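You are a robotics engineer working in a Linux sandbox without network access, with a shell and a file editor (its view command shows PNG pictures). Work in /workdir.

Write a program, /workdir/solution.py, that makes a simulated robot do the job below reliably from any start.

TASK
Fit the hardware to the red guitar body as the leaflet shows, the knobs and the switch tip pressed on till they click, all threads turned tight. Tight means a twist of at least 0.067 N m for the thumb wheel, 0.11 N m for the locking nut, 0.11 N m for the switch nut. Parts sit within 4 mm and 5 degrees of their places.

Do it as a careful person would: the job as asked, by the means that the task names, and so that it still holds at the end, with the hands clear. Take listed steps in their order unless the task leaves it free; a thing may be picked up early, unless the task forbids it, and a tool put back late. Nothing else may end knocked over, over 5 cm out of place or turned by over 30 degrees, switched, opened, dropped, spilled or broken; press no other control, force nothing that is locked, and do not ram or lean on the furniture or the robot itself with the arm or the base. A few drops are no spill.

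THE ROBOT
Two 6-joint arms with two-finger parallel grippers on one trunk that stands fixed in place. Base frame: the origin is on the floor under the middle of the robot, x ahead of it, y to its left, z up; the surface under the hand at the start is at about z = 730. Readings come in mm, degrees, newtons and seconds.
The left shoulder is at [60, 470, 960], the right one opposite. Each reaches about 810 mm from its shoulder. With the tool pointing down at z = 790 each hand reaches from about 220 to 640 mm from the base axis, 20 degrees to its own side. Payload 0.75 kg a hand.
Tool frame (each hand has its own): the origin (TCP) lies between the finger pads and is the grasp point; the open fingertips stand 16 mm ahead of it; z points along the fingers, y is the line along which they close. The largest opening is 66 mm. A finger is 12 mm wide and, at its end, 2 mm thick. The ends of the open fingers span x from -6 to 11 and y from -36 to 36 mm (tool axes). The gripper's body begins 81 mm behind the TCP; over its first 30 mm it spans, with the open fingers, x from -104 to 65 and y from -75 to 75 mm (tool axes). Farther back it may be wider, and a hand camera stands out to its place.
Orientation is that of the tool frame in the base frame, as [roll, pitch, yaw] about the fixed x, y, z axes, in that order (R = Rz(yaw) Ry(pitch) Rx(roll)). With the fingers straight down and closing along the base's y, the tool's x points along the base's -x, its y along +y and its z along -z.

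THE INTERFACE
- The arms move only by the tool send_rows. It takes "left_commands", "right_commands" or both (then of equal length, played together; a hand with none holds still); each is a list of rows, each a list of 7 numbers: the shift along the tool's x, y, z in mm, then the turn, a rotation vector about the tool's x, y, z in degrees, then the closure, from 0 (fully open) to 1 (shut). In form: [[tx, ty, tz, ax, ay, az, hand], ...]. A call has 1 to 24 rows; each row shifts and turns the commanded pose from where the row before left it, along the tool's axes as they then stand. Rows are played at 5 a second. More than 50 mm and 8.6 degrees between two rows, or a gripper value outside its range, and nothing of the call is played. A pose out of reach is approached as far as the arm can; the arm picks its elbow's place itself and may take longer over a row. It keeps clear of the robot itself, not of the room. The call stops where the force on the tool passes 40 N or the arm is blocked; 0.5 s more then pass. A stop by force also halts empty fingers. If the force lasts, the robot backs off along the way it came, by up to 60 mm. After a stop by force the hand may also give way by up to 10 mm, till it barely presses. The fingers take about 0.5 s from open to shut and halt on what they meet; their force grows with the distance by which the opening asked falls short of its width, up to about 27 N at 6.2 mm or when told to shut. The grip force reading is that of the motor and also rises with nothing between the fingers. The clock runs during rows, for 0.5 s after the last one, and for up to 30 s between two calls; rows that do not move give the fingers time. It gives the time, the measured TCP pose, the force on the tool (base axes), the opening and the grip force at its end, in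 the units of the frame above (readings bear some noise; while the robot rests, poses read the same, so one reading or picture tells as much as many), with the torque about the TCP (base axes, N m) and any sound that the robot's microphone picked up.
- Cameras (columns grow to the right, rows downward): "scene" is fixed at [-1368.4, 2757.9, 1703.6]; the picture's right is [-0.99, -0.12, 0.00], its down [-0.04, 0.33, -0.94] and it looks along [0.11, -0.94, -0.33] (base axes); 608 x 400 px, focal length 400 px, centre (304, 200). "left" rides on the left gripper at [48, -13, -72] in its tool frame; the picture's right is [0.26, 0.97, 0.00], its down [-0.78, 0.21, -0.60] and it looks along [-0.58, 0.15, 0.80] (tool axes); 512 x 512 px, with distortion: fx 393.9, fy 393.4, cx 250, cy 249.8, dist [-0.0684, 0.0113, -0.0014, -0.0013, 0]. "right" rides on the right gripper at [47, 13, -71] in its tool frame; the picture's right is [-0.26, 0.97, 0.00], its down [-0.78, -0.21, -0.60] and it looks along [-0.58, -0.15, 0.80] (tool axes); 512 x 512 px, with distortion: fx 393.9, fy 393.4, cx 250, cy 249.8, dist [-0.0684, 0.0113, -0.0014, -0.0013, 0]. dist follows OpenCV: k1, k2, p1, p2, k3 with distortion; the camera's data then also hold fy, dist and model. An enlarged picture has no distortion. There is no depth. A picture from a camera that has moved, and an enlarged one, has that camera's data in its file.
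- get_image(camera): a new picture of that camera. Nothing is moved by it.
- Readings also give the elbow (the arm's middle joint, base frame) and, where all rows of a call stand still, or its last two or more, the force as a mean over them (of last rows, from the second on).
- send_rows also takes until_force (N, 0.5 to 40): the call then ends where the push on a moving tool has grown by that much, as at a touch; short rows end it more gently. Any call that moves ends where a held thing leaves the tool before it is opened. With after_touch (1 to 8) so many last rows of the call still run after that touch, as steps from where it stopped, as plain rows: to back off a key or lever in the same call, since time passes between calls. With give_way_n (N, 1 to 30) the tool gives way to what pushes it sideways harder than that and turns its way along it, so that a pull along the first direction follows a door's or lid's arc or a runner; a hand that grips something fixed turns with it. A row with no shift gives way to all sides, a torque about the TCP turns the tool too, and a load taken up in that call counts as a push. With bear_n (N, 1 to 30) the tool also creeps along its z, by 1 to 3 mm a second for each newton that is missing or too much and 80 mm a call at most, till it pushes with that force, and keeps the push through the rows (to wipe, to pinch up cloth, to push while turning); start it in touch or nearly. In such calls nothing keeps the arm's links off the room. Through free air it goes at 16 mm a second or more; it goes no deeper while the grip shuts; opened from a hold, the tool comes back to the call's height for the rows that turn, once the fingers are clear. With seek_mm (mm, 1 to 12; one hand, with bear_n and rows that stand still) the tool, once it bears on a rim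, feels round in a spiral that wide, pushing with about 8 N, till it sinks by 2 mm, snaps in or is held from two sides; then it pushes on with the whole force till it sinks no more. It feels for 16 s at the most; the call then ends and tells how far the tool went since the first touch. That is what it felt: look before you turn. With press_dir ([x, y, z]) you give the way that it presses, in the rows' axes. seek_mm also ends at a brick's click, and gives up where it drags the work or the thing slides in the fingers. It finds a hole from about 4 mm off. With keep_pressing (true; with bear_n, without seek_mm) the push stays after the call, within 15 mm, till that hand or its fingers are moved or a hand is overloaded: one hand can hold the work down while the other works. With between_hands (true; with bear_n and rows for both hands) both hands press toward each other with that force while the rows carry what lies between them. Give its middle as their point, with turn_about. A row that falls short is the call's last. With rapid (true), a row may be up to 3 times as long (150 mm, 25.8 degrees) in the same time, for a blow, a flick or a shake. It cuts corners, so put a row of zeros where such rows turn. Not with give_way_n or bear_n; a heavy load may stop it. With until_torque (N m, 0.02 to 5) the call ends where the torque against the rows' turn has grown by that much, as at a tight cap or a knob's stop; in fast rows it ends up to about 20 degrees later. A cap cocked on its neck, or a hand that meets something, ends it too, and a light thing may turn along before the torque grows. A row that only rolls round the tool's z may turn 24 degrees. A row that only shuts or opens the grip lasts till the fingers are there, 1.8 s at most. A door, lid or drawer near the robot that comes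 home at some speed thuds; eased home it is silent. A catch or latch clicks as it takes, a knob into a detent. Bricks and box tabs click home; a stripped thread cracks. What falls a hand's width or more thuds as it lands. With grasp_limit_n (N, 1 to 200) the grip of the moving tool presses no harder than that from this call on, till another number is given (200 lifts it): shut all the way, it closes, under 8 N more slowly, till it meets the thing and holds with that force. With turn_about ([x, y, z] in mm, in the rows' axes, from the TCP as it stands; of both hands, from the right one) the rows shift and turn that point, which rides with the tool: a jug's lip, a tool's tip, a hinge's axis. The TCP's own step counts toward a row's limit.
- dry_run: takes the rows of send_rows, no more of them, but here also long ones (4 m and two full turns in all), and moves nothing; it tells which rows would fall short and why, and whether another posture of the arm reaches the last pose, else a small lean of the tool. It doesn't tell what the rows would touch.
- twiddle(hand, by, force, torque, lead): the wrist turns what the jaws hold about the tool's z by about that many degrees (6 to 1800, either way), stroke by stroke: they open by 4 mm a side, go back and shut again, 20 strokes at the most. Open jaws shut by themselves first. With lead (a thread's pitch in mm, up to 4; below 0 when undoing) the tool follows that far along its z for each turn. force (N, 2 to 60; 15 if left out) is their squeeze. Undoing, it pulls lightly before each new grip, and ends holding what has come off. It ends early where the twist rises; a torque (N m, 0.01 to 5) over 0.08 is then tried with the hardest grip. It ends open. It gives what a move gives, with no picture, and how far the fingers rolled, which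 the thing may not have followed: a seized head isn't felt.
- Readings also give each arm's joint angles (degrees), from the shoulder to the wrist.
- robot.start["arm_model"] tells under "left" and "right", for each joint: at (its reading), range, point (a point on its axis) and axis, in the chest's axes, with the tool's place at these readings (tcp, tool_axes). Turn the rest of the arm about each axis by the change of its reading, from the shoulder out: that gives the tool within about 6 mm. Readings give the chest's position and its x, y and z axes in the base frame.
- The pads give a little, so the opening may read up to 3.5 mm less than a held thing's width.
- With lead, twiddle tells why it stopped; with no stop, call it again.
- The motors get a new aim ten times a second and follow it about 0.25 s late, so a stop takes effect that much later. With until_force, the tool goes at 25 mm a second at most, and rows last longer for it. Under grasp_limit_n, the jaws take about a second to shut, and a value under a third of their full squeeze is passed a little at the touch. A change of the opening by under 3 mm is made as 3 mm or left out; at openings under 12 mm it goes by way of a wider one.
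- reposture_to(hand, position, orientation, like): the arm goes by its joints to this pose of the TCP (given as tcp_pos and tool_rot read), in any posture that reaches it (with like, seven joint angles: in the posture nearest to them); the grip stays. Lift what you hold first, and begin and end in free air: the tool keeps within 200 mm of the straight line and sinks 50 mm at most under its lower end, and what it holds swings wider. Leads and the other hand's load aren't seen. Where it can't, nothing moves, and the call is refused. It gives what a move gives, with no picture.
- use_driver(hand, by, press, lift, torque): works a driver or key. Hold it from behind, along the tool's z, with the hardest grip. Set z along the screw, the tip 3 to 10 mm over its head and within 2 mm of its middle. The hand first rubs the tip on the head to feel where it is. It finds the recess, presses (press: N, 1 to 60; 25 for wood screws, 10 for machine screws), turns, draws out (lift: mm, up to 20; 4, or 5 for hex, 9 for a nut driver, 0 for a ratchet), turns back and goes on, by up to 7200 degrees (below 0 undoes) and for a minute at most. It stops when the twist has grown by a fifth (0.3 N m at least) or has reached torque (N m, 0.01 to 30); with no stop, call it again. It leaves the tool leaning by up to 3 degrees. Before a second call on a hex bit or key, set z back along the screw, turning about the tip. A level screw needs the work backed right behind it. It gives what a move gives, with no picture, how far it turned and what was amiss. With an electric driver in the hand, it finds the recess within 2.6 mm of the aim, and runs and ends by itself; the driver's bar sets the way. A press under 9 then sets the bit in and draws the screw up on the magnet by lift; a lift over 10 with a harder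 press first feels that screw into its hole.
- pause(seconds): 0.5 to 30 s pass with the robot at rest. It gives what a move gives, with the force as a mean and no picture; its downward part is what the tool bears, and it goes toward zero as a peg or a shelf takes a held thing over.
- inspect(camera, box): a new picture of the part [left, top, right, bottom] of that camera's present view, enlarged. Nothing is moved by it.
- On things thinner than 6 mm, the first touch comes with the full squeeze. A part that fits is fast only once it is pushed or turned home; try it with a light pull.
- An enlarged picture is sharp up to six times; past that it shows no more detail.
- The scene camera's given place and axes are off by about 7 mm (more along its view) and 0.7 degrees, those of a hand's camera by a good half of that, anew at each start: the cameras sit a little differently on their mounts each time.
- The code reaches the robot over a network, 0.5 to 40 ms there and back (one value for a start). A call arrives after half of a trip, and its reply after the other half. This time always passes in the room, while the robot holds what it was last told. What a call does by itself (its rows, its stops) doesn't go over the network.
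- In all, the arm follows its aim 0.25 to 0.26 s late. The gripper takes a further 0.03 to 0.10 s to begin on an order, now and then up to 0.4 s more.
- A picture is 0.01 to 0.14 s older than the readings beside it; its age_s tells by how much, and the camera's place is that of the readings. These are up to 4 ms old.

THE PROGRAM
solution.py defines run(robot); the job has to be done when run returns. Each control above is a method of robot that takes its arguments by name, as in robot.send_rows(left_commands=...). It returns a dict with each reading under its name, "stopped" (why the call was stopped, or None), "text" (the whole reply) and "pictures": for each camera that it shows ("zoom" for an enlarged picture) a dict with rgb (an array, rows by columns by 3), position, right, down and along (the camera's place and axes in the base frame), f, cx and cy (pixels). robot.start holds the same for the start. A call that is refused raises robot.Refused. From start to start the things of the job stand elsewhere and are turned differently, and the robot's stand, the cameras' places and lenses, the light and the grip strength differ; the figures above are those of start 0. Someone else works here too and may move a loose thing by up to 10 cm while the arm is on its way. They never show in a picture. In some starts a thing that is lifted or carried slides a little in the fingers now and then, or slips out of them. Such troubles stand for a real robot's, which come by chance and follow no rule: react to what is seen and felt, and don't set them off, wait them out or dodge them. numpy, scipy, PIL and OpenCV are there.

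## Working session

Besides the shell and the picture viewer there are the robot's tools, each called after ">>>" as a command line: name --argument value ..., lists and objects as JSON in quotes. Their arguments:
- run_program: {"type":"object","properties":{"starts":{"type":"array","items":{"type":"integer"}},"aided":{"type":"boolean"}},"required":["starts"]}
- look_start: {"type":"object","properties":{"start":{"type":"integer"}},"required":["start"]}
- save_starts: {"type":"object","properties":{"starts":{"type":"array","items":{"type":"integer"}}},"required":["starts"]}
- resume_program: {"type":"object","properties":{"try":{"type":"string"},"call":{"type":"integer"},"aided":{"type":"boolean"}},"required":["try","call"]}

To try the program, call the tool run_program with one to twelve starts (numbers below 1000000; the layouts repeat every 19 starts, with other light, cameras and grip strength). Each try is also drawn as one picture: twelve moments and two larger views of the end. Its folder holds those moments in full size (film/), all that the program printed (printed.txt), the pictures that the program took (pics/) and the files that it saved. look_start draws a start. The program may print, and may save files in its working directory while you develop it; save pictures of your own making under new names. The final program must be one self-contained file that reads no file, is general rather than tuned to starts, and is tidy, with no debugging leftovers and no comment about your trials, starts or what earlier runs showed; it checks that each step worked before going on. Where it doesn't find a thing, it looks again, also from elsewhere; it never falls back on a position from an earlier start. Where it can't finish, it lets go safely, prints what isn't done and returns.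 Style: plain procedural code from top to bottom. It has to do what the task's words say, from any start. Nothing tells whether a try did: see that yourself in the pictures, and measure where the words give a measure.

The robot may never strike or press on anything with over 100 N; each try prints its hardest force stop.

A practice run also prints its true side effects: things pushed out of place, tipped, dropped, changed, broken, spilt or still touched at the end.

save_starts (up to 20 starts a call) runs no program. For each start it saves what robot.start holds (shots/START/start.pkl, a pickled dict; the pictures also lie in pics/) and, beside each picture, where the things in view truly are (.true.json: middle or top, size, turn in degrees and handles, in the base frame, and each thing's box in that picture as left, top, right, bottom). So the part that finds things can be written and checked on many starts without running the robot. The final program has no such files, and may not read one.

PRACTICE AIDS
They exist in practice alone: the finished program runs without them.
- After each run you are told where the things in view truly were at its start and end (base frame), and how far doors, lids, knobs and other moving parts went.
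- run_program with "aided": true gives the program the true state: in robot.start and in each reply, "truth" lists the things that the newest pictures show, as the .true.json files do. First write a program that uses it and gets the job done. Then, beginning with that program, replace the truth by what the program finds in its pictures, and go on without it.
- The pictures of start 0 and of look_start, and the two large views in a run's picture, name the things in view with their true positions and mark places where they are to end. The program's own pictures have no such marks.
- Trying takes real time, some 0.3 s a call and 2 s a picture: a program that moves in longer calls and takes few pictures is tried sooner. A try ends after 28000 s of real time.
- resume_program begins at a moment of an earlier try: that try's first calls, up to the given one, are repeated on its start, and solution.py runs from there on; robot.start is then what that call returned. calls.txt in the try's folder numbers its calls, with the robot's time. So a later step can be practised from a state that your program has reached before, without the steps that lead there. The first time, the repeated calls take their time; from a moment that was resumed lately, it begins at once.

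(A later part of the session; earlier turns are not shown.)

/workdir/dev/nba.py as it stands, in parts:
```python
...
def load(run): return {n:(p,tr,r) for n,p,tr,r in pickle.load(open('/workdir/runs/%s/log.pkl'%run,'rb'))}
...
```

```bash
cd /workdir/dev; cat src/a_core.py src/b_models.py
```

```text
"""Fits the hardware to the red guitar body in the order of the leaflet.

Poses are 4 x 4 matrices in mm.  A thing's frame has its origin under its middle and x along
its length; the body's frame lies on its top, between the bridge posts, with y toward the tail.
"""
import cv2
import numpy as np
from scipy.optimize import least_squares
from scipy.spatial.transform import Rotation

inv = np.linalg.inv
norm = np.linalg.norm

HANDS = ("left", "right")
SHOULDER = {"left": np.array([60.0, 470.0]), "right": np.array([60.0, -470.0])}
FULL_OPENING = 66.0
FINGER_END = 15.6
BENCH_Z, BOARD_Z, BODY_Z = 730.0, 739.0, 778.0


# ------------------------------------------------------------------ poses

def spin(vector):
    return Rotation.from_rotvec(vector, degrees=True).as_matrix()


def frame(rotation, place):
    pose = np.eye(4)
    pose[:3, :3], pose[:3, 3] = rotation, place
    return pose


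def level(x, y, z, yaw=0.0):
    return frame(spin([0, 0, yaw]), [x, y, z])


def nudge(pose, step):
    """The pose after a turn (degrees) and a shift (mm) in its own axes."""
    return pose @ frame(spin(step[:3]), step[3:])


def difference(a, b):
    """The step that nudges a onto b."""
    d = inv(a) @ b
    return np.r_[Rotation.from_matrix(d[:3, :3]).as_rotvec(degrees=True), d[:3, 3]]


def shifted(pose, offset):
    return frame(pose[:3, :3], pose[:3, 3] + offset)


def raised(pose, height):
    return shifted(pose, [0, 0, height])


def apply(pose, points):
    return np.asarray(points, float) @ pose[:3, :3].T + pose[:3, 3]


def heading(pose):
    return np.degrees(np.arctan2(pose[1, 0], pose[0, 0]))


def wrap(angle, period=360.0):
    return (angle + period / 2) % period - period / 2


def pointing(point, yaw, lean=0.0, depth=0.0):
    """Tool pose with the spot `depth` ahead of the TCP at `point`.

    The fingers point down and lean toward `yaw`; the camera is on the other side.
    """
    rotation = spin([0, 0, yaw]) @ spin([0, -lean, 0]) @ np.diag([-1.0, 1.0, -1.0])
    return frame(rotation, np.asarray(point, float) - depth * rotation[:, 2])


# ------------------------------------------------------------------ edge models
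# A model is a table with one row for each edge point: place, tangent, outward direction and the
# colour by which the inside exceeds the outside (zero where any contrast will do).

ANY = np.zeros(3)
BRIGHT = np.array([1.0, 1.0, 1.0]) / 3
PALE = np.array([0.0, 0.5, 0.5])
RED = np.array([1.0, 0.0, 0.0])
BLUE = np.array([0.0, 0.0, 1.0])


def edge_rows(points, tangent, outward, colour):
    return np.hstack([np.broadcast_to(v, points.shape) for v in (points, tangent, outward, colour)])


def circle(x, y, z, radius, colour, count=24):
    a = (np.arange(count) + 0.5) * 2 * np.pi / count
    out = np.c_[np.cos(a), np.sin(a), 0 * a]
    return edge_rows([x, y, z] + radius * out, np.cross([0, 0, 1], out), out, colour)


def segment(a, b, outward, colour, count):
    a, b = np.asarray(a, float), np.asarray(b, float)
    t = (np.arange(count)[:, None] + 0.5) / count
    return edge_rows(a + t * (b - a), (b - a) / norm(b - a), np.asarray(outward, float), colour)


def polygon(corners, z, colour, pitch):
    """Edges of a level polygon whose corners run anticlockwise."""
    corners = np.c_[corners, np.full(len(corners), z)]
    sides = np.roll(corners, -1, 0) - corners
    return np.vstack([segment(a, a + d, np.array([d[1], -d[0], 0]) / norm(d), colour,
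                              max(2, int(norm(d) / pitch))) for a, d in zip(corners, sides)])


def rectangle(half_x, half_y, z, colour, pitch=3.0, y=0.0, corner=0.0):
    rows = polygon([[-half_x, y - half_y], [half_x, y - half_y], [half_x, y + half_y],
                    [-half_x, y + half_y]], z, colour, pitch)
    return rows[(np.abs(rows[:, 0]) < half_x - corner) | (np.abs(rows[:, 1] - y) < half_y - corner)
                | (corner == 0)]


def flanks(eye, x, y, radius, low, high, colour, count):
    """The two sides of an upright cylinder as the eye sees them."""
    toward = eye[:2] - [x, y]
    swing = np.arccos(min(radius / norm(toward), 1.0))
    rows = []
    for a in np.arctan2(toward[1], toward[0]) + np.array([-swing, swing]):
        out = np.array([np.cos(a), np.sin(a), 0])
        foot = [x, y, 0] + radius * out
        rows.append(segment(foot + [0, 0, low], foot + [0, 0, high], out, colour, count))
    return np.vstack(rows)


def clear_of(rows, eye, x, y, radius, low, high):
    """The rows that neither hide behind an upright cylinder nor stand in front of it."""
    ray = rows[:, :3] - eye
    fall = np.minimum(ray[:, 2], -1e-6)
    start = eye[:2] - [x, y]
    t = -(ray[:, :2] @ start) / np.maximum((ray[:, :2] ** 2).sum(1), 1e-9)
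    t = np.clip(t, (high - eye[2]) / fall, (low - eye[2]) / fall)
    return rows[norm(start + t[:, None] * ray[:, :2], axis=1) > radius]


def far_side(rows, eye, least=0.0):
    """The rows whose outside faces away from the eye."""
    away = rows[:, :2] - eye[:2]
    return rows[(rows[:, 6:8] * away).sum(1) > least * norm(away, axis=1)]


def hollow(rows):
    """The same edges around a hole."""
    return rows * np.repeat([1, 1, -1, 1], 3)


def skyline(rows, eye, low):
    """The outline of an upright prism: its top edge behind, its lower edge in front."""
    rows = rows.copy()
    rows[(rows[:, 6:8] * (eye[:2] - rows[:, :2])).sum(1) > 0, 2] = low
    return rows


def turned_outline(eye, profile, colour):
    """The outline of a convex round thing, given as (radius, height) pairs."""
    points = np.vstack([circle(0, 0, z, radius, colour, 36)[:, :3] for radius, z in profile])
    cast = (points[:, :2] - eye[:2]) / (eye[2] - points[:, 2:])
    ring = points[cv2.convexHull(np.float32(cast), returnPoints=False)[:, 0]]
    middle = points.mean(0)
    return np.vstack([segment(a, b, (a + b) / 2 - middle, colour, int(norm(b - a) / 1.5) + 1)
                      for a, b in zip(ring, np.roll(ring, -1, 0))])


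# ------------------------------------------------------------------ finding models in pictures

def project(view, camera, points):
    """Pixels of the points for a camera pose given in the points' frame."""
    p = (points - camera[:3, 3]) @ camera[:3, :3]
    depth = np.maximum(p[..., 2], 1e-3)
    x, y = p[..., 0] / depth, p[..., 1] / depth
    k1, k2, p1, p2, k3 = view["dist"]
    r2 = np.minimum(x * x + y * y, 2.0)
    k = 1 + r2 * (k1 + r2 * (k2 + r2 * k3))
    u = x * k + 2 * p1 * x * y + p2 * (r2 + 2 * x * x)
    v = y * k + p1 * (r2 + 2 * y * y) + 2 * p2 * x * y
    return np.stack([view["cx"] + view["f"] * u, view["cy"] + view["fy"] * v], -1)


def in_sight(view, camera, points):
    p = (points - camera[:3, 3]) @ camera[:3, :3]
    pixels = project(view, camera, points)
    ok = (np.abs(p[..., :2]).max(-1) < p[..., 2]) & (pixels > 4).all(-1) & (pixels < 507).all(-1)
    at = np.clip(pixels, 0, 511).astype(int)
    return ok & (view["mask"][at[..., 1], at[..., 0]] == 0)


def sample(image, pixels):
    pixels = np.clip(pixels, -1e4, 1e4).astype(np.float32)
    return cv2.remap(image, pixels[..., 0], pixels[..., 1], cv2.INTER_LINEAR,
                     borderMode=cv2.BORDER_REPLICATE)


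def edge_normals(view, camera, rows):
    pixels = project(view, camera, rows[:, :3])
    along = project(view, camera, rows[:, :3] + 0.1 * rows[:, 3:6]) - pixels
    out = project(view, camera, rows[:, :3] + 0.1 * rows[:, 6:9]) - pixels
    normals = along[:, ::-1] * [1, -1] / (norm(along, axis=1)[:, None] + 1e-12)
    return pixels, normals * np.where((normals * out).sum(1) < 0, -1, 1)[:, None]


def nearest_edges(view, rows, pixels, normals, reach):
    """For each row the offset along its normal to the best edge, and whether there is one."""
    steps = np.arange(-reach - 1, reach + 1.01, 0.5)
    profile = sample(view["image"], pixels[:, None] + steps[None, :, None] * normals[:, None])
    fall = profile[:, :-2] - profile[:, 2:]
    colour = rows[:, None, 9:]
    fall = np.where(colour.any(-1), (fall * colour).sum(-1), np.sqrt((fall ** 2).mean(-1)))
    steps, middle = steps[2:-2], fall[:, 1:-1]
    peaks = (middle >= fall[:, :-2]) & (middle > fall[:, 2:]) & (middle > 3.0)
    merit = np.where(peaks, middle * np.exp(-0.5 * (steps / reach) ** 2), 0)
    i, j = np.arange(len(rows)), merit.argmax(1)
    a, b, c = fall[i, j], fall[i, j + 1], fall[i, j + 2]
    offsets = steps[j] + 0.5 * np.clip(0.5 * (a - c) / np.minimum(a - 2 * b + c, -1e-6), -1, 1)
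    return offsets, merit[i, j] > 0


def fit(view, model, guess, spread, reaches=(7, 5, 3, 2, 2)):
    """Moves a model onto the picture's edges; `spread` is how far off the guess may be.

    Gives the pose, its information matrix, the count of rows in sight and the share that match.
    """
    pose, prior = guess, np.diag(1 / np.asarray(spread, float) ** 2)
    for reach in reaches:
        camera = inv(pose) @ view["camera"]
        rows = model(camera[:3, 3])
        rows = rows[in_sight(view, camera, rows[:, :3])]
        if len(rows) < 6:
            return {"pose": guess, "information": np.zeros((6, 6)), "count": 0, "share": 0.0}
        pixels, normals = edge_normals(view, camera, rows)
        offsets, found = nearest_edges(view, rows, pixels, normals, reach)
        goals = pixels + offsets[:, None] * normals

        def misses(at):
            return ((project(view, inv(at) @ view["camera"], rows[:, :3]) - goals) * normals).sum(1)

        for _ in range(3):
            miss = misses(pose)
            slope = np.array([misses(nudge(pose, 0.01 * e)) - miss for e in np.eye(6)]).T / 0.01
            weight = found / (1 + (miss / (0.3 * reach)) ** 2)
            information = (slope.T * weight) @ slope
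            pull = slope.T @ (weight * miss) + prior @ difference(guess, pose)
            pose = nudge(pose, -np.linalg.solve(information + prior, pull))
    share = np.mean(found & (np.abs(misses(pose)) < 1.2))
    return {"pose": pose, "information": information, "count": len(rows), "share": share}


def scan(view, rows, around, reach, turns, cell, keep=1):
    """Slides and turns a flat model over the plane of `around`; gives the best (score, pose)s."""
    height = np.median(rows[:, 2])
    margin = int(norm(rows[:, :2], axis=1).max() / cell) + 2
    span = int(reach / cell)
    ticks = np.arange(-span - margin, span + margin + 0.6, 0.5) * cell - cell / 4
    grid = np.stack([*np.meshgrid(ticks, ticks, indexing="ij"), np.full([len(ticks)] * 2, height)], -1)
    camera = inv(around) @ view["camera"]
    blur = max(0.3, 0.3 * cell * view["f"] / norm(camera[:3, 3]))
    top = sample(cv2.GaussianBlur(view["image"], (0, 0), blur), project(view, camera, grid))
    size = (len(ticks) // 2,) * 2
    top = cv2.GaussianBlur(cv2.resize(top, size, interpolation=cv2.INTER_AREA), (0, 0), 0.6)
    seen = cv2.resize(np.float32(in_sight(view, camera, grid)), size, interpolation=cv2.INTER_AREA)
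    seen = cv2.erode(np.float32(seen > 0.99), np.ones((3, 3)))
    slope = [cv2.Sobel(top, -1, 0, 1) / 8, cv2.Sobel(top, -1, 1, 0) / 8]
    scale = seen / (np.sqrt((slope[0] ** 2 + slope[1] ** 2).mean(-1)) + 4)
    maps, best = {}, []
    for turn in turns:
        turned = spin([0, 0, turn])[:2, :2]
        cells = np.round(rows[:, :2] @ turned.T / cell).astype(int) + margin
        ways = np.round((np.degrees(np.arctan2(rows[:, 7], rows[:, 6])) + turn) / 15).astype(int) % 24
        score = np.zeros((2 * span + 1,) * 2, np.float32)
        for (i, j), way, colour in zip(cells, ways, rows[:, 9:]):
            key = (way, *colour)
            if key not in maps:
                a = np.radians(15 * way)
                fall = -(slope[0] * np.cos(a) + slope[1] * np.sin(a))
                across = np.sqrt(((slope[1] * np.cos(a) - slope[0] * np.sin(a)) ** 2).mean(-1))
                fall = fall @ colour if colour.any() else np.sqrt((fall ** 2).mean(-1))
                maps[key] = np.float32((fall - 0.7 * across) * scale)
            score += maps[key][i:i + 2 * span + 1, j:j + 2 * span + 1]
        for _ in range(keep):
            i, j = np.unravel_index(score.argmax(), score.shape)
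            best.append((score[i, j] / len(rows), (i - span) * cell, (j - span) * cell, turn))
            cv2.circle(score, (int(j), int(i)), int(8 / cell), -1e6, -1)
    chosen = []
    for found in sorted(best, reverse=True):
        if all(np.hypot(found[1] - c[1], found[2] - c[2]) > 8 for c in chosen):
            chosen.append(found)
    return [(score, around @ level(x, y, 0, turn)) for score, x, y, turn in chosen[:keep]]


# ------------------------------------------------------------------ the things of the job

POSTS = [(-37, 0), (37, 0)]
STUDS = [(-41, 46), (41, 46)]
POTS = [(-92, 12), (-128, 52), (-84, 88), (-116, 126)]
CAVITIES = [(0, -44), (0, -136)]
SWITCH = (-82, -111)
BODY_OUTLINE = np.array([
    (0, 176.7), (-24.9, 174.9), (-54.8, 171.6), (-79.6, 166.7), (-102, 159), (-124.8, 144.7),
    (-142.4, 124.6), (-153.6, 99.9), (-157.8, 75), (-156.6, 49.9), (-150.3, 24.5), (-137.6, -0.9),
    (-124.3, -25.9), (-114.2, -47.8), (-110.3, -67.5), (-114, -89.8), (-121.4, -114.6),
    (-127.5, -139.9), (-130.1, -165), (-126.7, -190.2), (-118.4, -208.8), (-106.1, -217.8),
    (-95.8, -212.7), (-87.6, -195.2), (-76.3, -178.2), (-60, -166.9), (-45.5, -172.5),
    (-36.5, -189.8), (-35, -218), (34.1, -220.6), (40.7, -201.7), (55, -192.2), (69.4, -196.8),
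    (83.4, -218.2), (95.3, -240.7), (108.5, -248.4), (120.3, -240.5), (128.9, -219.9),
    (132.7, -190), (129.8, -160), (122.6, -130.1), (113.2, -100.1), (108.9, -75), (113, -50.3),
    (123.4, -25.2), (136, 0.5), (147.6, 25.5), (154, 50.1), (155.9, 75), (150.7, 99.6),
    (138.8, 123.3), (121.1, 141.6), (98.7, 157.4), (76.9, 166.2), (52.4, 172.8), (25, 175.9)])


def finger_edges(eye, opening):
    rows = []
    for side in (-1, 1):
        y = side * opening / 2
        if side * (y - eye[1]) > 3:
            front, back = np.array([8.3, y, 15.5]), np.array([-1.6, y, 15.6])
            inner = np.array([-19.6, y + side * 4.96, -34.4])
            corner, outer = front + [0, side * 1.6, 0], np.array([18.4, y + side * 23.5, -34.5])
            rows += [segment(back + 0.08 * (inner - back), inner, [-1, -side, 0], -BRIGHT, 20),
                     segment(0.9 * front + 0.1 * back, 0.1 * front + 0.9 * back, [0, -side, 1], -BRIGHT, 12),
                     segment(corner + 0.05 * (outer - corner), corner + 0.7 * (outer - corner),
                             [1, 0, 1], -BRIGHT, 20)]
    return np.vstack(rows)


def finger_corners(opening, side):
    y = opening / 2
    corners = [(x, y + dy, z) for xs, dys, z in (((-1.6, 8.3), (0, 2), 15.6), ((-19.6, 18.4), (0, 24), -34),
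                                                 ((-26, 27), (0, 45), -52)) for x in xs for dy in dys]
    return np.array(corners) * [1, side, 1]


def screw_edges(eye, x, y, flange, flange_z, radius, top):
    shank = np.vstack([flanks(eye, x, y, radius, flange_z, top, PALE, 10),
                       far_side(circle(x, y, top, radius, PALE, 16), eye, 0.2)])
    return np.vstack([clear_of(circle(x, y, flange_z, flange, PALE), eye, x, y, radius + 0.6, flange_z, top + 1),
                      clear_of(shank, eye, x, y, flange + 0.8, flange_z, flange_z)])


def pot_edges(eye, x, y):
    a = np.radians(60 * np.arange(6))
    nut = polygon(np.c_[x + 6.6 * np.cos(a), y + 6.6 * np.sin(a)], 2, PALE, 1.6)
    return np.vstack([clear_of(nut, eye, x, y, 3.6, 2, 16),
                      clear_of(circle(x, y, 14.9, 2.95, PALE, 16), eye, x, y, 6.9, 2, 2)])


def switch_edges(eye, bare):
    x, y = SWITCH
    rows = [clear_of(circle(x, y, 26.1, 1.7, PALE, 12), eye, x, y, 6.3 if bare else 10.5, 0, 10)]
    if bare:
        rows += [flanks(eye, x, y, 6, 1, 7, PALE, 5),
                 clear_of(far_side(circle(x, y, 10.7, 5.15, PALE), eye), eye, x, y, 2.6, 10, 28)]
    return np.vstack(rows)


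def body_outline():
    along = np.roll(BODY_OUTLINE, -1, 0) - np.roll(BODY_OUTLINE, 1, 0)
    along = np.c_[along, np.zeros(len(along))] / norm(along, axis=1)[:, None]
    rows = edge_rows(np.c_[BODY_OUTLINE, np.zeros(len(along))], along, np.cross(along, [0, 0, 1]), ANY)
    return rows[(np.abs(rows[:, 0]) > 40) | (rows[:, 1] > 0)]


def body_edges(eye):
    """The edges of the body as it now is, with the parts that have been fitted."""
    taken = [part["spot"] for part in PARTS if part["fitted"]]
    rows = [body_outline()]
    rows += [rectangle(43, 20, 0, -RED, 4, y) for x, y in CAVITIES if (x, y) not in taken]
    rows += [screw_edges(eye, x, y, 5, 4.4, 2.5, 20) for x, y in POSTS if (x, y) not in taken]
    rows += [screw_edges(eye, x, y, 6.5, 3.4, 3, 23) for x, y in STUDS if (0, 46) not in taken]
    rows += [pot_edges(eye, x, y) for x, y in POTS if (x, y) not in taken]
    rows += [switch_edges(eye, SWITCH not in taken)]
    return np.vstack(rows)


def wheel_edges(eye):
    return np.vstack([circle(0, 0, 5, 9.3, ANY, 36), circle(0, 0, 5, 2.75, -BRIGHT, 12)])


def locking_nut_edges(eye):
    return circle(0, 0, 12, 8.55, BLUE, 36)


def washer_edges(eye):
    return np.vstack([skyline(circle(0, 0, 2.3, 17.5, BLUE, 40), eye, 0.4), circle(0, 0, 2.3, 6.4, -BLUE, 16)])


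def switch_nut_edges(eye):
    return np.vstack([circle(0, 0, 8.1, 9.65, ANY, 30), circle(0, 0, 8.1, 6.1, -BLUE, 20)])


def knob_edges(eye):
    return np.vstack([turned_outline(eye, [(12.8, 0), (12.9, 12.5), (12, 15.6)], ANY),
                      circle(0, 0, 15.6, 12, ANY, 30)])


def tip_edges(eye):
    return turned_outline(eye, [(4.7, 0), (5.4, 14), (4.6, 17.5), (1.8, 20.3)], BLUE)


def ring_edges(eye):
    return np.vstack([skyline(rectangle(47, 23.4, 7.2, BLUE, 3, corner=3), eye, 0.2),
                      skyline(hollow(rectangle(35.5, 19.6, 7.2, BLUE, 3, corner=2)), eye, 0.2)])


def pole_edges(colour):
    return np.vstack([circle(10.2 * (i - 2.5), y, 25, 2.45, colour, 8) for i in range(6) for y in (-9.6, 9.6)])


def open_pickup_edges(eye):
    return np.vstack([pole_edges(BRIGHT), far_side(rectangle(34.6, 19, 24.6, ANY, 3, corner=7), eye, -0.1)])


def covered_pickup_edges(eye):
    return np.vstack([pole_edges(-BRIGHT), rectangle(34.4, 18.7, 24.4, ANY, 3, corner=3)])


def bridge_edges(eye):
    return np.vstack([circle(x, 0, 9, 3.1, -BRIGHT, 18) for x in (-37, 37)] + [rectangle(43.3, 6.5, 9, ANY)])


def tailpiece_edges(eye):
    return np.vstack([circle(x, 0, 11, 3.6, -BRIGHT, 18) for x in (-41, 41)] + [rectangle(51, 9.5, 11, ANY)])


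def board_edges(eye):
    rows = [rectangle(150, 110, 0, ANY, 6)]
    for part in PARTS:
        if part["slot"] is not None and part["kind"] != "switch tip" and not part["taken"]:
            rows.append(KINDS[part["kind"]]["edges"](eye - part["slot"]))
            rows[-1][:, :3] += part["slot"]
    return np.vstack(rows)


# size: length, width and height; grip: how far the fingertips stay over the part's underside
KINDS = {
    "thumb wheel": {"edges": wheel_edges, "size": (19, 19, 5), "grip": -1.5},
    "bridge": {"edges": bridge_edges, "size": (87, 13, 12), "grip": 2.5},
    "tailpiece": {"edges": tailpiece_edges, "size": (102, 19, 15), "grip": 3.0},
    "locking nut": {"edges": locking_nut_edges, "size": (17, 17, 13.5), "grip": 5.5},
    "open-coil pickup": {"edges": open_pickup_edges, "size": (84, 38, 25), "grip": 16.0},
    "covered pickup": {"edges": covered_pickup_edges, "size": (84, 38, 25), "grip": 16.0},
    "switch washer": {"edges": washer_edges, "size": (35, 35, 2), "grip": -2.5},
    "pickup ring": {"edges": ring_edges, "size": (94, 47, 7), "grip": 0.5},
    "switch nut": {"edges": switch_nut_edges, "size": (20, 20, 8), "grip": 1.5},
    "volume knob": {"edges": knob_edges, "size": (26, 26, 16), "grip": 4.0},
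    "tone knob": {"edges": knob_edges, "size": (26, 26, 16), "grip": 4.0},
    "switch tip": {"edges": tip_edges, "size": (11, 11, 20), "grip": 7.0},
}

# In the leaflet's order: kind, its spot on the body, its slot on the parts board (None: on the bench).
STEPS = [
    ("thumb wheel", POSTS[1], (-60, 84, 8)), ("thumb wheel", POSTS[0], (-60, 28, 8)),
    ("bridge", (0, 0), None), ("tailpiece", (0, 46), None),
    ("locking nut", STUDS[1], (-60, -28, 0)), ("locking nut", STUDS[0], (-60, -84, 0)),
    ("open-coil pickup", CAVITIES[0], None), ("covered pickup", CAVITIES[1], None),
    ("switch washer", SWITCH, (0, 70, 8)),
    ("pickup ring", CAVITIES[0], (90, 50, 7)), ("pickup ring", CAVITIES[1], (90, -50, 7)),
    ("switch nut", SWITCH, (0, 0, 8)),
    ("volume knob", POTS[0], (-120, 84, 0)), ("volume knob", POTS[1], (-120, -28, 0)),
    ("tone knob", POTS[2], (-120, 28, 0)), ("tone knob", POTS[3], (-120, -84, 0)),
    ("switch tip", SWITCH, (0, -65, 0)),
]

PARTS = []
ARMS = {}
WORLD = {}
```

```bash
cd /workdir/dev; cat src/c_arm.py src/d_find.py
```

```text
# ------------------------------------------------------------------ arm model

# How far the readings may be off (degrees): five joint zeros, three sags, and the tool's own axes.
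ERROR_SPREAD = np.array([0.6, 0.8, 0.8, 0.6, 0.8, 0.5, 0.5, 0.5, 0.3, 0.3, 4.0])


def chain(hand, joints):
    """Tool pose, Jacobian (base axes, per degree) and axis points for six joint angles."""
    model = ARMS[hand]["model"]
    pose, axes, points = frame(np.eye(3), WORLD["chest"]), [], []
    for i, angle in zip((0, 1, 3, 4, 5, 6), joints):
        axis, point = np.array(model["axis"][i]) / norm(model["axis"][i]), np.array(model["point"][i])
        axes.append(pose[:3, :3] @ axis)
        points.append(apply(pose, point))
        turn = spin(axis * (angle - model["at"][i]))
        pose = pose @ frame(turn, point - turn @ point)
    pose = pose @ frame(np.array(model["tool_axes"]).T, model["tcp"])
    axes, points = np.array(axes), np.array(points)
    return pose, np.hstack([axes, np.radians(np.cross(axes, pose[:3, 3] - points))]).T, points


def read_joints(hand):
    return np.array(WORLD["reply"][hand + "_joint angles"])[[0, 1, 3, 4, 5, 6]]


def read_pose(hand):
    reply = WORLD["reply"]
    rotation = Rotation.from_euler("xyz", reply[hand + "_tool_rot"], degrees=True).as_matrix()
    return frame(rotation, reply[hand + "_tcp_pos"])


def joints_for(hand, pose):
    joints = read_joints(hand)
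    for _ in range(12):
        at, jacobian, _ = chain(hand, joints)
        miss = (difference(at, pose).reshape(2, 3) @ at[:3, :3].T).ravel()
        step = np.linalg.solve(jacobian.T @ jacobian + 0.01 * np.eye(6), jacobian.T @ miss)
        joints = joints + step * min(1, 20 / (np.abs(step).max() + 1e-9))
    return joints


def error_basis(hand, joints):
    """What each of the arm's first eight errors does to the tool, in the tool's axes."""
    pose, jacobian, points = chain(hand, joints)
    jacobian = np.kron(np.eye(2), pose[:3, :3].T) @ jacobian
    out = norm(np.vstack([points, pose[:3, 3]])[:, :2] - SHOULDER[hand], axis=1)
    levers = [(out[4] - out[1]) / 500, (out[4] - out[2]) / 300, (out[6] - out[4]) / 200]
    return np.hstack([jacobian[:, :5], jacobian[:, [1, 2, 4]] * levers])


def correction(basis, errors):
    return nudge(np.eye(4), basis @ errors[:8]) @ frame(spin(errors[8:]), np.zeros(3))


def tool_pose(hand):
    """Where the tool truly is, as far as the pictures have shown."""
    return read_pose(hand) @ correction(error_basis(hand, read_joints(hand)), ARMS[hand]["errors"])


def as_read(hand, pose):
    """The reading at which the tool truly stands at the pose."""
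    return pose @ inv(correction(error_basis(hand, joints_for(hand, pose)), ARMS[hand]["errors"]))


def stretch(hand, pose):
    """Distance from the shoulder to the wrist; the arm is straight at 606."""
    return norm(apply(pose, [0, 0, -200]) - [*SHOULDER[hand], 960])


def within_reach(hand, pose, most=592.0):
    while stretch(hand, pose) > most:
        inward = SHOULDER[hand] - apply(pose, [0, 0, -200])[:2]
        pose = shifted(pose, [*(2 * inward / norm(inward)), 0])
    return pose


def outward(hand, point):
    """The yaw that points from the shoulder to the point."""
    d = np.asarray(point)[:2] - SHOULDER[hand]
    return np.degrees(np.arctan2(d[1], d[0]))


# ------------------------------------------------------------------ moving

def call(control, **arguments):
    WORLD["reply"] = getattr(WORLD["robot"], control)(**arguments)
    return WORLD["reply"]


def line(start, end, step=40.0, turn=7.5):
    d = difference(start, end)
    count = max(1, int(np.ceil(max(norm(d[3:]) / step, norm(d[:3]) / turn))))
    return [nudge(start, d * i / count) for i in range(1, count + 1)]


def play(paths, **options):
    """Sends paths of equal length, one for each hand; tells whether they ran to their end."""
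    for first in range(0, len(next(iter(paths.values()))), 24):
        commands = {}
        for hand, path in paths.items():
            arm, rows = ARMS[hand], []
            for pose in path[first:first + 24]:
                d = difference(arm["aim"], pose)
                rows.append([*map(float, d[3:]), *map(float, d[:3]), float(1 - arm["opening"] / FULL_OPENING)])
                arm["aim"] = pose
            commands[hand + "_commands"] = rows
        reply = call("send_rows", **commands, **options)
        if reply["stopped"] or any("out of reach" in key for key in reply):
            for hand in paths:
                ARMS[hand]["aim"] = read_pose(hand)
            return False
    return True


def through(hand, poses, step=40.0):
    """The path in straight lines through true poses."""
    path = [ARMS[hand]["aim"]]
    for pose in poses:
        path += line(path[-1], as_read(hand, pose), step)
    return path[1:]


def set_opening(hand, opening, **options):
    ARMS[hand]["opening"] = float(np.clip(opening, 0, FULL_OPENING))
    play({hand: [ARMS[hand]["aim"]]}, **options)


def lower(hand, pose, before=(), rise=30.0, **options):
    """Comes down on a pose, always in the same way, so that the joints' friction acts alike.

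    The reading is then taken as the commanded pose, so a second stroke makes up for the first one's lag.
    """
    side = spin([0, 0, outward(hand, pose[:3, 3])]) @ [0, 7, 0]
    top = within_reach(hand, shifted(raised(pose, rise), side), 601)
    path = through(hand, [*before, top, raised(pose, 0.5 * rise)])
    path += line(path[-1], as_read(hand, pose), 0.26 * rise)
    done = play({hand: path + path[-1:]}, **options)
    ARMS[hand]["aim"] = read_pose(hand)
    return done


def settle(hand, pose, tolerance, rise=30.0, strokes=5):
    for _ in range(strokes):
        lower(hand, pose, rise=rise)
        miss = difference(pose, tool_pose(hand))
        if norm(miss[3:5]) < tolerance and abs(miss[5]) < 2 * tolerance and norm(miss[:3]) < 1.5:
            return True
    return False


def travel(hand, pose, height=885.0):
    """Goes up, across and down to a pose."""
    here = tool_pose(hand)
    way = []
    if norm(here[:2, 3] - pose[:2, 3]) > 30:
        way = [within_reach(hand, raised(p, max(0, height - p[2, 3])), 598) for p in (here, raised(pose, 30))]
    return lower(hand, pose, way)


def rise(hand, height, step=20.0):
    """Lifts the tool straight up; it trails its command by up to 20 mm."""
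    aim = ARMS[hand]["aim"]
    return play({hand: line(aim, within_reach(hand, raised(aim, height), 602), step)})


# ------------------------------------------------------------------ looking

def cover(view, points):
    """Masks out the convex thing with these corners."""
    ahead = (points - view["camera"][:3, 3]) @ view["camera"][:3, 2] > 3
    pixels = np.int32(np.clip(project(view, view["camera"], points[ahead]), -5000, 5000))
    hull = cv2.convexHull(pixels)
    cv2.fillConvexPoly(view["mask"], hull, 1)
    cv2.polylines(view["mask"], [hull], True, 1, 9)


def look(hand, fingers_too=False):
    arm = ARMS[hand]
    picture = WORLD["robot"].get_image(camera=hand)["pictures"][hand]
    view = {key: picture[key] for key in ("f", "fy", "cx", "cy", "dist")}
    view.update(hand=hand, read=read_pose(hand), basis=error_basis(hand, read_joints(hand)),
                tool=tool_pose(hand), opening=WORLD["reply"][hand + "_opening"],
                image=cv2.GaussianBlur(np.float32(picture["rgb"]), (0, 0), 0.8),
                mask=np.zeros((512, 512), np.uint8))
    view["camera"] = view["tool"] @ arm["mount"]
    if not fingers_too:
        for side in (-1, 1):
            cover(view, apply(view["tool"], finger_corners(view["opening"], side)))
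    return view


def find_fingers(view):
    """The pose of the true camera mount's error, from the fingers' edges."""
    mount = ARMS[view["hand"]]["mount"]
    rows = finger_edges(mount[:3, 3], view["opening"])
    rows[:, :3] = apply(inv(mount), rows[:, :3])
    rows[:, 3:9] = (rows[:, 3:9].reshape(-1, 3) @ mount[:3, :3]).reshape(-1, 6)
    view = {**view, "camera": np.eye(4)}
    normals = edge_normals(view, np.eye(4), rows)[1]
    light = np.log(view["image"].max(-1) + 15)
    shifts = np.mgrid[-12:13, -12:13, -27:28:3].reshape(3, -1).T
    pixels = project(view, np.eye(4), rows[:, :3] + shifts[:, None])
    score = sum(np.clip(sample(light, pixels + gap * normals) - sample(light, pixels - gap * normals), 0, 0.7)
                for gap in (3, 6)).mean(1)
    guess = frame(np.eye(3), shifts[score.argmax()])
    return fit(view, lambda eye: rows, guess, [0.3, 0.3, 0.3, 20, 20, 20], (9, 6, 4, 3, 2, 2))


def calibrate_camera(hand):
    """Finds where the camera sits on the hand; tells whether the fingers were seen well."""
    information, pull, good = np.diag([11.0, 11, 11, 0.01, 0.01, 0.01]), np.zeros(6), 0
    for opening in (34, 48, 66):
        set_opening(hand, opening)
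        found = find_fingers(look(hand, fingers_too=True))
        if found["share"] > 0.7:
            information = information + found["information"]
            pull += (found["information"] + np.diag([11.0, 11, 11, 0, 0, 0])) @ difference(np.eye(4), found["pose"])
            good += 1
    if good >= 2:
        ARMS[hand]["mount"] = ARMS[hand]["mount"] @ inv(nudge(np.eye(4), np.linalg.solve(information, pull)))
    return good >= 2


def calibrate_arms():
    """Fits the arms' errors and the big things' poses to all that has been seen of them."""
    sightings, stands = WORLD["sightings"], WORLD["stands"]
    count = len(ERROR_SPREAD)

    def unpack(x):
        errors = dict(zip(HANDS, x[:2 * count].reshape(2, count)))
        return errors, [nudge(s["pose"], d) for s, d in zip(stands, x[2 * count:].reshape(-1, 6))]

    def misses(x):
        errors, poses = unpack(x)
        out = [errors[hand] / ERROR_SPREAD for hand in HANDS]
        for stand, pose in zip(stands, poses):
            out.append([*(pose[:2, 2] / np.radians(stand["tilt"])), (pose[2, 3] - stand["z"]) / (5 * stand["tilt"])])
        for s in sightings:
            seen = s["read"] @ correction(s["basis"], errors[s["hand"]]) @ s["in_tool"]
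            out.append(s["weight"] @ difference(seen, poses[s["stand"]]))
        return np.concatenate(out)

    start = np.r_[ARMS["left"]["errors"], ARMS["right"]["errors"], np.zeros(6 * len(stands))]
    errors, poses = unpack(least_squares(misses, start, loss="soft_l1", f_scale=2, max_nfev=8).x)
    for hand in HANDS:
        ARMS[hand]["errors"] = errors[hand]
    for stand, pose in zip(stands, poses):
        stand["pose"] = pose


def note_sighting(view, name, found):
    """Files a good view of the body or the board; a thing that has moved begins a new stand."""
    thing = WORLD[name]
    if thing["stand"] is None:
        thing["stand"] = len(WORLD["stands"])
        WORLD["stands"].append({"pose": found["pose"], "z": thing["z"], "tilt": thing["tilt"]})
    doubt = inv(found["information"] + 1e-4 * np.eye(6)) + np.diag([0.05] * 3 + [0.25] * 3) ** 2
    WORLD["sightings"].append({"hand": view["hand"], "read": view["read"], "basis": view["basis"],
                               "in_tool": inv(view["tool"]) @ found["pose"], "stand": thing["stand"],
                               "weight": np.linalg.cholesky(inv(doubt)).T})
    calibrate_arms()
    thing["pose"] = WORLD["stands"][thing["stand"]]["pose"]


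def viewpoint(hand, point, distance, yaw, lean=0.0):
    """A tool pose from which the point lies between the open fingers in the picture."""
    pose = pointing(point, yaw, lean)
    ray = np.array([-0.42, 0, 0.91])
    return within_reach(hand, pose @ frame(np.eye(3), -np.array([47, 0, -71]) - distance * ray), 585)


def begin(robot):
    start = robot.start
    WORLD.clear()
    WORLD.update(robot=robot, reply=start, chest=np.array(start["chest position"], float), sightings=[], stands=[],
                 body={"edges": body_edges, "z": BODY_Z, "tilt": 0.15, "stand": None, "pose": None},
                 board={"edges": board_edges, "z": BOARD_Z, "tilt": 0.15, "stand": None, "pose": None})
    PARTS[:] = [{"kind": kind, "spot": spot, "slot": slot and np.array(slot, float), "pose": None,
                 "taken": False, "fitted": False} for kind, spot, slot in STEPS]
    for hand in HANDS:
        picture = start["pictures"][hand]
        axes = Rotation.from_matrix(np.array([picture["right"], picture["down"], picture["along"]]).T).as_matrix()
        ARMS[hand] = {"model": start["arm_model"][hand], "errors": np.zeros(len(ERROR_SPREAD)),
                      "mount": inv(read_pose(hand)) @ frame(axes, picture["position"]),
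                      "aim": read_pose(hand), "opening": FULL_OPENING, "holds": None}


# ------------------------------------------------------------------ finding the body and the board

def sight(view, name, around, reach, turns):
    """Searches a view for the body or the board; gives the fit, or None."""
    edges = WORLD[name]["edges"]
    rows = edges(apply(inv(around), view["camera"][:3, 3]))
    rows = rows[rows[:, 2] < 5] if name == "body" else rows[rows[:, 2] > 8][::2]
    best = None
    for _, guess in scan(view, rows, around, reach, turns, 2.5, 3):
        found = fit(view, edges, guess, [1.5, 1.5, 4, 10, 10, 6], (12, 9, 7, 5, 4, 3, 2, 2))
        if found["count"] > 90 and found["share"] > 0.62 and (best is None or found["share"] > best["share"]):
            best = found
    return best
```

```bash
cd /workdir/dev; cat src/z_dev.py x1.py x2.py mont.py
```

```text
# ================================================================== development only
import pickle, os, sys, time
np.set_printoptions(precision=2, suppress=True, linewidth=220)
DEV = {"n": 0, "k": 0, "log": None, "views": []}
def dlog(*a):
    if DEV["log"] is None: DEV["log"] = open("dev.txt", "w")
    print(*a, file=DEV["log"]); DEV["log"].flush()
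class Spy:
    def __init__(self, robot): self.r = robot; self.start = robot.start; self.Refused = robot.Refused
    def __getattr__(self, name):
        def f(**kw):
            r = getattr(self.r, name)(**kw); DEV["n"] += 1
            if "time_s" in r and "right_tcp_pos" in r:
                hs = [h for h in HANDS if h + "_commands" in kw or kw.get("hand") == h] or ["right"]
                ex = {k: v for k, v in r.items() if not (k.startswith(("left_", "right_", "chest")) or k in ("text", "pictures", "truth", "stopped", "time_s") or "allow a turn" in k)}
                dlog("#%d %.0fs" % (DEV["n"], r["time_s"]), name if name != "send_rows" else "", {k: v for k, v in kw.items() if "commands" not in k} or "",
                     *["%s %s F%s Mz%s o%s/%s" % (h[0], r[h + "_tcp_pos"], r[h + "_wrist_force"], r[h + "_moment"][2], r[h + "_opening"], r[h + "_finger_force"]) for h in hs], r["stopped"] or "", ex or "")
            if "pictures" in r and name == "get_image": DEV["rgb"] = r["pictures"][kw["camera"]]["rgb"]
            if "truth" in r: DEV["truth"] = r["truth"]
            return r
        return f
_look, _fit = look, fit
def look(*a, **k):
    v = _look(*a, **k); v["id"] = DEV["n"]
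    pickle.dump(({k: x for k, x in v.items() if k != "image"}, cv2.imencode(".png", DEV["rgb"])[1], state()), open("v%04d.pkl" % DEV["n"], "wb"))
    return v
def fit(view, model, guess, spread, *a):
    f = _fit(view, model, guess, spread, *a)
    C = inv(f["pose"]) @ view["camera"]; E = model(C[:3, 3]); E = E[in_sight(view, C, E[:, :3])]
    im = np.uint8(view["image"][:, :, ::-1]); im[cv2.Canny(view["mask"] * 255, 50, 100) > 0] = (255, 128, 0)
    if len(E):
        u, n = edge_normals(view, C, E); d, ok = nearest_edges(view, E, u, n, 2); ok &= np.abs(d) < 1.2
        for q, k in zip(u, ok): cv2.circle(im, (int(q[0] * 16), int(q[1] * 16)), 14, (0, 220, 0) if k else (255, 0, 255), -1, cv2.LINE_AA, 4)
    DEV["k"] += 1; name = "f%04d_%d" % (view.get("id", 0), DEV["k"]); cv2.imwrite(name + ".jpg", im)
    dlog("   ", name, model.__name__[:-6], f["count"], "%.2f" % f["share"], difference(guess, f["pose"]), f["pose"][:3, 3], "%.1f" % heading(f["pose"]))
    return f
def state():
    W = {k: v for k, v in WORLD.items() if k not in ("robot", "reply")}
    for k in ("body", "board"): W[k] = {a: b for a, b in W[k].items() if a != "edges"}
    return pickle.dumps((W, ARMS, PARTS, DEV["n"], {k: v for k, v in WORLD["reply"].items() if k != "pictures"}))
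def checkpoint(name):
    open("ck_%s.pkl" % name, "wb").write(state()); dlog("== checkpoint", name, DEV["n"])
def restore(robot, blob):
    W, A, P, n, reply = pickle.loads(blob); WORLD.clear(); WORLD.update(W); ARMS.update(A); PARTS[:] = P; DEV["n"] = n
    WORLD["body"]["edges"], WORLD["board"]["edges"] = body_edges, board_edges
    WORLD["robot"], WORLD["reply"] = robot, reply
def zoom(hand, point, half, name):
    v = {"camera": tool_pose(hand) @ ARMS[hand]["mount"], "f": 394, "fy": 394, "cx": 250, "cy": 250, "dist": [0] * 5}
    u = np.clip(project(v, v["camera"], np.asarray(point, float)), half, 511 - half).astype(int)
    p = WORLD["robot"].inspect(camera=hand, box=[int(x) for x in (u[0] - half, u[1] - half, u[0] + half, u[1] + half)])["pictures"]["zoom"]
    cv2.imwrite(name + ".png", p["rgb"][:, :, ::-1])
def run(robot):
    begin(Spy(robot))
    for hand, y in (("left", 330), ("right", -450)):
        travel(hand, pointing([290, y, 940], 0))
        dlog(calibrate_camera(hand), ARMS[hand]["mount"][:3, 3])
    v = look("right")
    f = sight(v, "board", level(520, -425, BOARD_Z), 130, range(-36, 37, 3)); note_sighting(v, "board", f)
    for spot, dist, yaw, lean in (((-50, 0), 260, 0, 0), ((-70, 30), 200, 60, 0), ((-60, -30), 200, -50, 0), ((40, 0), 220, 0, 15)):
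        B = WORLD["board"]["pose"]
        travel("right", viewpoint("right", apply(B, [*spot, 0]), dist, yaw, lean))
        v = look("right"); f = fit(v, board_edges, B, [1.5, 1.5, 4, 10, 10, 6], (14, 10, 7, 5, 4, 3, 2, 2))
        if f["share"] < .6: f = sight(v, "board", B, 30, range(-6, 7, 3))
        note_sighting(v, "board", f); dlog(ARMS["right"]["errors"], WORLD["board"]["pose"][:3, 3])
    G = level(557, 5, BODY_Z)
    for hand, spot, dist, yaw, lean in (("left", (-40, 20), 300, -30, 0), ("left", (-60, 50), 220, 10, 0), ("left", (-60, 30), 220, -80, 0), ("left", (-20, 10), 200, -45, 20),
                                        ("right", (-20, -70), 280, 40, 0), ("right", (-20, -90), 210, 85, 0), ("right", (-20, -80), 210, 10, 10)):
        if hand == "right" and WORLD["reply"]["left_tcp_pos"][1] < 250: travel("left", pointing([290, 330, 940], 0))
        travel(hand, viewpoint(hand, apply(G, [*spot, 0]), dist, yaw, lean))
        v = look(hand); f = sight(v, "body", G, 60, range(-15, 16, 3))
        if f: note_sighting(v, "body", f); G = WORLD["body"]["pose"]
        dlog(ARMS[hand]["errors"], G[:3, 3], heading(G))
    travel("right", pointing([290, -350, 940], 0))
    for s in WORLD["sightings"]:
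        dlog(s["hand"], difference(s["read"] @ correction(s["basis"], ARMS[s["hand"]]["errors"]) @ s["in_tool"], WORLD["stands"][s["stand"]]["pose"]))
    checkpoint("cal")
def run(robot):
    restore(Spy(robot), BLOB)
    G = WORLD["body"]["pose"]; h = "left"
    p = apply(G, [-37, 0, 7]); yaw = -82
    ARMS[h]["opening"] = 24
    P = pointing(p, yaw, 30, FINGER_END) @ frame(np.eye(3), [0, 0, 0]); dlog(stretch(h, P))
    travel(h, raised(P, 30)); settle(h, P, 1.0)
    set_opening(h, 0)
    zoom(h, p, 120, "z1")
    D = np.array([335 - 555, -35 - 5, 0])
    for s in np.arange(1, 11) / 10:
        q = p + D * s
        if not play({h: through(h, [pointing(q, yaw, 30 - 12 * s, FINGER_END)], 8)}): break
        dlog("   tool", tool_pose(h)[:3, 3], "lag", read_pose(h)[:3, 3] - ARMS[h]["aim"][:3, 3])
    zoom(h, apply(tool_pose(h), [0, 0, 10]), 120, "z2")
    ARMS[h]["aim"] = read_pose(h); play({h: [ARMS[h]["aim"]]})
    set_opening(h, 30); rise(h, 80); ARMS[h]["opening"] = 66
    G = shifted(G, D); WORLD["body"]["stand"] = None; WORLD["body"]["tilt"] = 2
    travel(h, viewpoint(h, apply(G, [-20, 0, 0]), 300, -60, 0))
    v = look(h); f = sight(v, "body", G, 80, range(-30, 31, 3))
    if f: note_sighting(v, "body", f); dlog(difference(level(0, 0, 0), WORLD["body"]["pose"]))
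    travel("left", pointing([290, 330, 940], 0))
    checkpoint("pulled")
import sys,cv2,numpy as np
def mont(files,out,cols=3,size=512):
    ims=[]
    for f in files:
        im=cv2.imread(f) if isinstance(f,str) else f
        im=cv2.resize(im,(size,size),interpolation=cv2.INTER_AREA if im.shape[0]>size else cv2.INTER_CUBIC)
        if isinstance(f,str): cv2.putText(im,f.split('/')[-1][:-4],(4,14),0,0.5,(255,0,255),1)
        ims.append(im)
    while len(ims)%cols: ims.append(np.zeros_like(ims[0]))
    cv2.imwrite(out,np.vstack([np.hstack(ims[i:i+cols]) for i in range(0,len(ims),cols)]))
if __name__=='__main__':
    mont(sys.argv[4:],sys.argv[1],int(sys.argv[2]),int(sys.argv[3]))
```

View /workdir/start0/pics/000_scene.png

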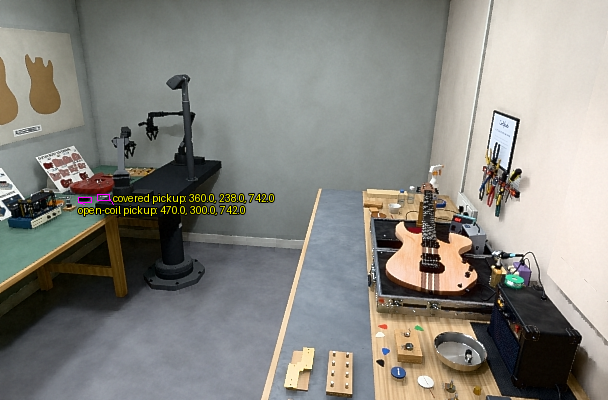

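```bash
cd /workdir; ls shots shots/3 shots/3/pics runs/015_start3 runs/015_start3/film pics; python3 - <<'E'
import json,glob
for f in glob.glob('shots/0/**/*scene*.true.json',recursive=True):
    d=json.load(open(f)); 
    for t in (d if isinstance(d,list) else d.get('things',d)): print(t)
E
```

```text
pics:
all_left.png
all_right.png
leaf1.png
m1.png
m2.png

runs/015_start3:
calls.txt
ck_pulled.pkl
dev.txt
f0057_1.jpg
f0057_2.jpg
f0057_3.jpg
film
film.png
pics
printed.txt
solution.py
v0057.pkl
z1.png
z2.png

runs/015_start3/film:
00_58s.png
01_58s.png
02_66s.png
03_66s.png
04_72s.png
05_72s.png
06_77s.png
07_77s.png
08_85s.png
09_85s.png
10_89s.png
11_89s.png

shots:
0
1
10
11
12
13
14
15
16
17
18
2
3
4
5
6
7
8
9

shots/3:
pics
start.pkl

shots/3/pics:
000_left.json
000_left.png
000_left.true.json
000_right.json
000_right.png
000_right.true.json
000_scene.json
000_scene.png
000_scene.true.json
{'name': 'open-coil pickup', 'centre': [470.0, 300.0, 742.0], 'size': [38.0, 84.0, 25.0], 'yaw': -76.0, 'tilt': 0, 'foot_top_z': [730.0, 755.0], 'box': [78, 197, 91, 202]}
{'name': 'pickup ring', 'centre': [571.0, -372.0, 749.0], 'size': [47.0, 94.0, 7.0], 'yaw': -79.0, 'tilt': 0, 'foot_top_z': [746.0, 753.0]}
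{'name': 'covered pickup', 'centre': [360.0, 238.0, 742.0], 'size': [38.0, 84.0, 25.0], 'yaw': -64.0, 'tilt': 0, 'foot_top_z': [730.0, 755.0], 'box': [97, 194, 109, 200]}
{'name': 'pickup ring', 'centre': [590.0, -470.0, 749.0], 'size': [47.0, 94.0, 7.0], 'yaw': -79.0, 'tilt': 0, 'foot_top_z': [746.0, 753.0]}
{'name': 'guitar bridge', 'centre': [630.0, 283.0, 736.0], 'size': [13.0, 87.0, 12.0], 'yaw': -60.0, 'tilt': 0, 'foot_top_z': [730.0, 742.0]}
{'name': 'tailpiece', 'centre': [742.0, 251.0, 737.0], 'size': [19.0, 102.0, 15.0], 'yaw': -118.0, 'tilt': 0, 'foot_top_z': [730.0, 745.0]}
{'name': 'switch washer', 'centre': [479.0, -370.0, 748.0], 'size': [35.0, 33.0, 2.0], 'yaw': -79.0, 'tilt': 0, 'foot_top_z': [747.0, 749.0]}
{'name': 'thumb wheel', 'centre': [417.0, -367.0, 749.0], 'size': [19.0, 18.0, 5.0], 'yaw': -79.0, 'tilt': 0, 'foot_top_z': [747.0, 752.0]}
{'name': 'locking nut', 'centre': [438.0, -477.0, 746.0], 'size': [17.0, 17.0, 14.0], 'yaw': -79.0, 'tilt': 0, 'foot_top_z': [739.0, 752.0]}
{'name': 'thumb wheel', 'centre': [428.0, -422.0, 749.0], 'size': [19.0, 18.0, 5.0], 'yaw': -79.0, 'tilt': 0, 'foot_top_z': [747.0, 752.0]}
{'name': 'locking nut', 'centre': [449.0, -532.0, 746.0], 'size': [17.0, 17.0, 14.0], 'yaw': -79.0, 'tilt': 0, 'foot_top_z': [739.0, 752.0]}
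{'name': 'volume knob', 'centre': [358.0, -379.0, 747.0], 'size': [26.0, 26.0, 16.0], 'yaw': -79.0, 'tilt': 0, 'foot_top_z': [739.0, 755.0]}
{'name': 'volume knob', 'centre': [380.0, -489.0, 747.0], 'size': [26.0, 26.0, 16.0], 'yaw': -79.0, 'tilt': 0, 'foot_top_z': [739.0, 755.0]}
{'name': 'tone knob', 'centre': [369.0, -434.0, 747.0], 'size': [26.0, 26.0, 16.0], 'yaw': -79.0, 'tilt': 0, 'foot_top_z': [739.0, 755.0]}
{'name': 'tone knob', 'centre': [390.0, -544.0, 747.0], 'size': [26.0, 26.0, 16.0], 'yaw': -79.0, 'tilt': 0, 'foot_top_z': [739.0, 755.0]}
{'name': 'switch nut', 'centre': [492.0, -438.0, 751.0], 'size': [20.0, 19.0, 8.0], 'yaw': -79.0, 'tilt': 0, 'foot_top_z': [747.0, 755.0]}
```

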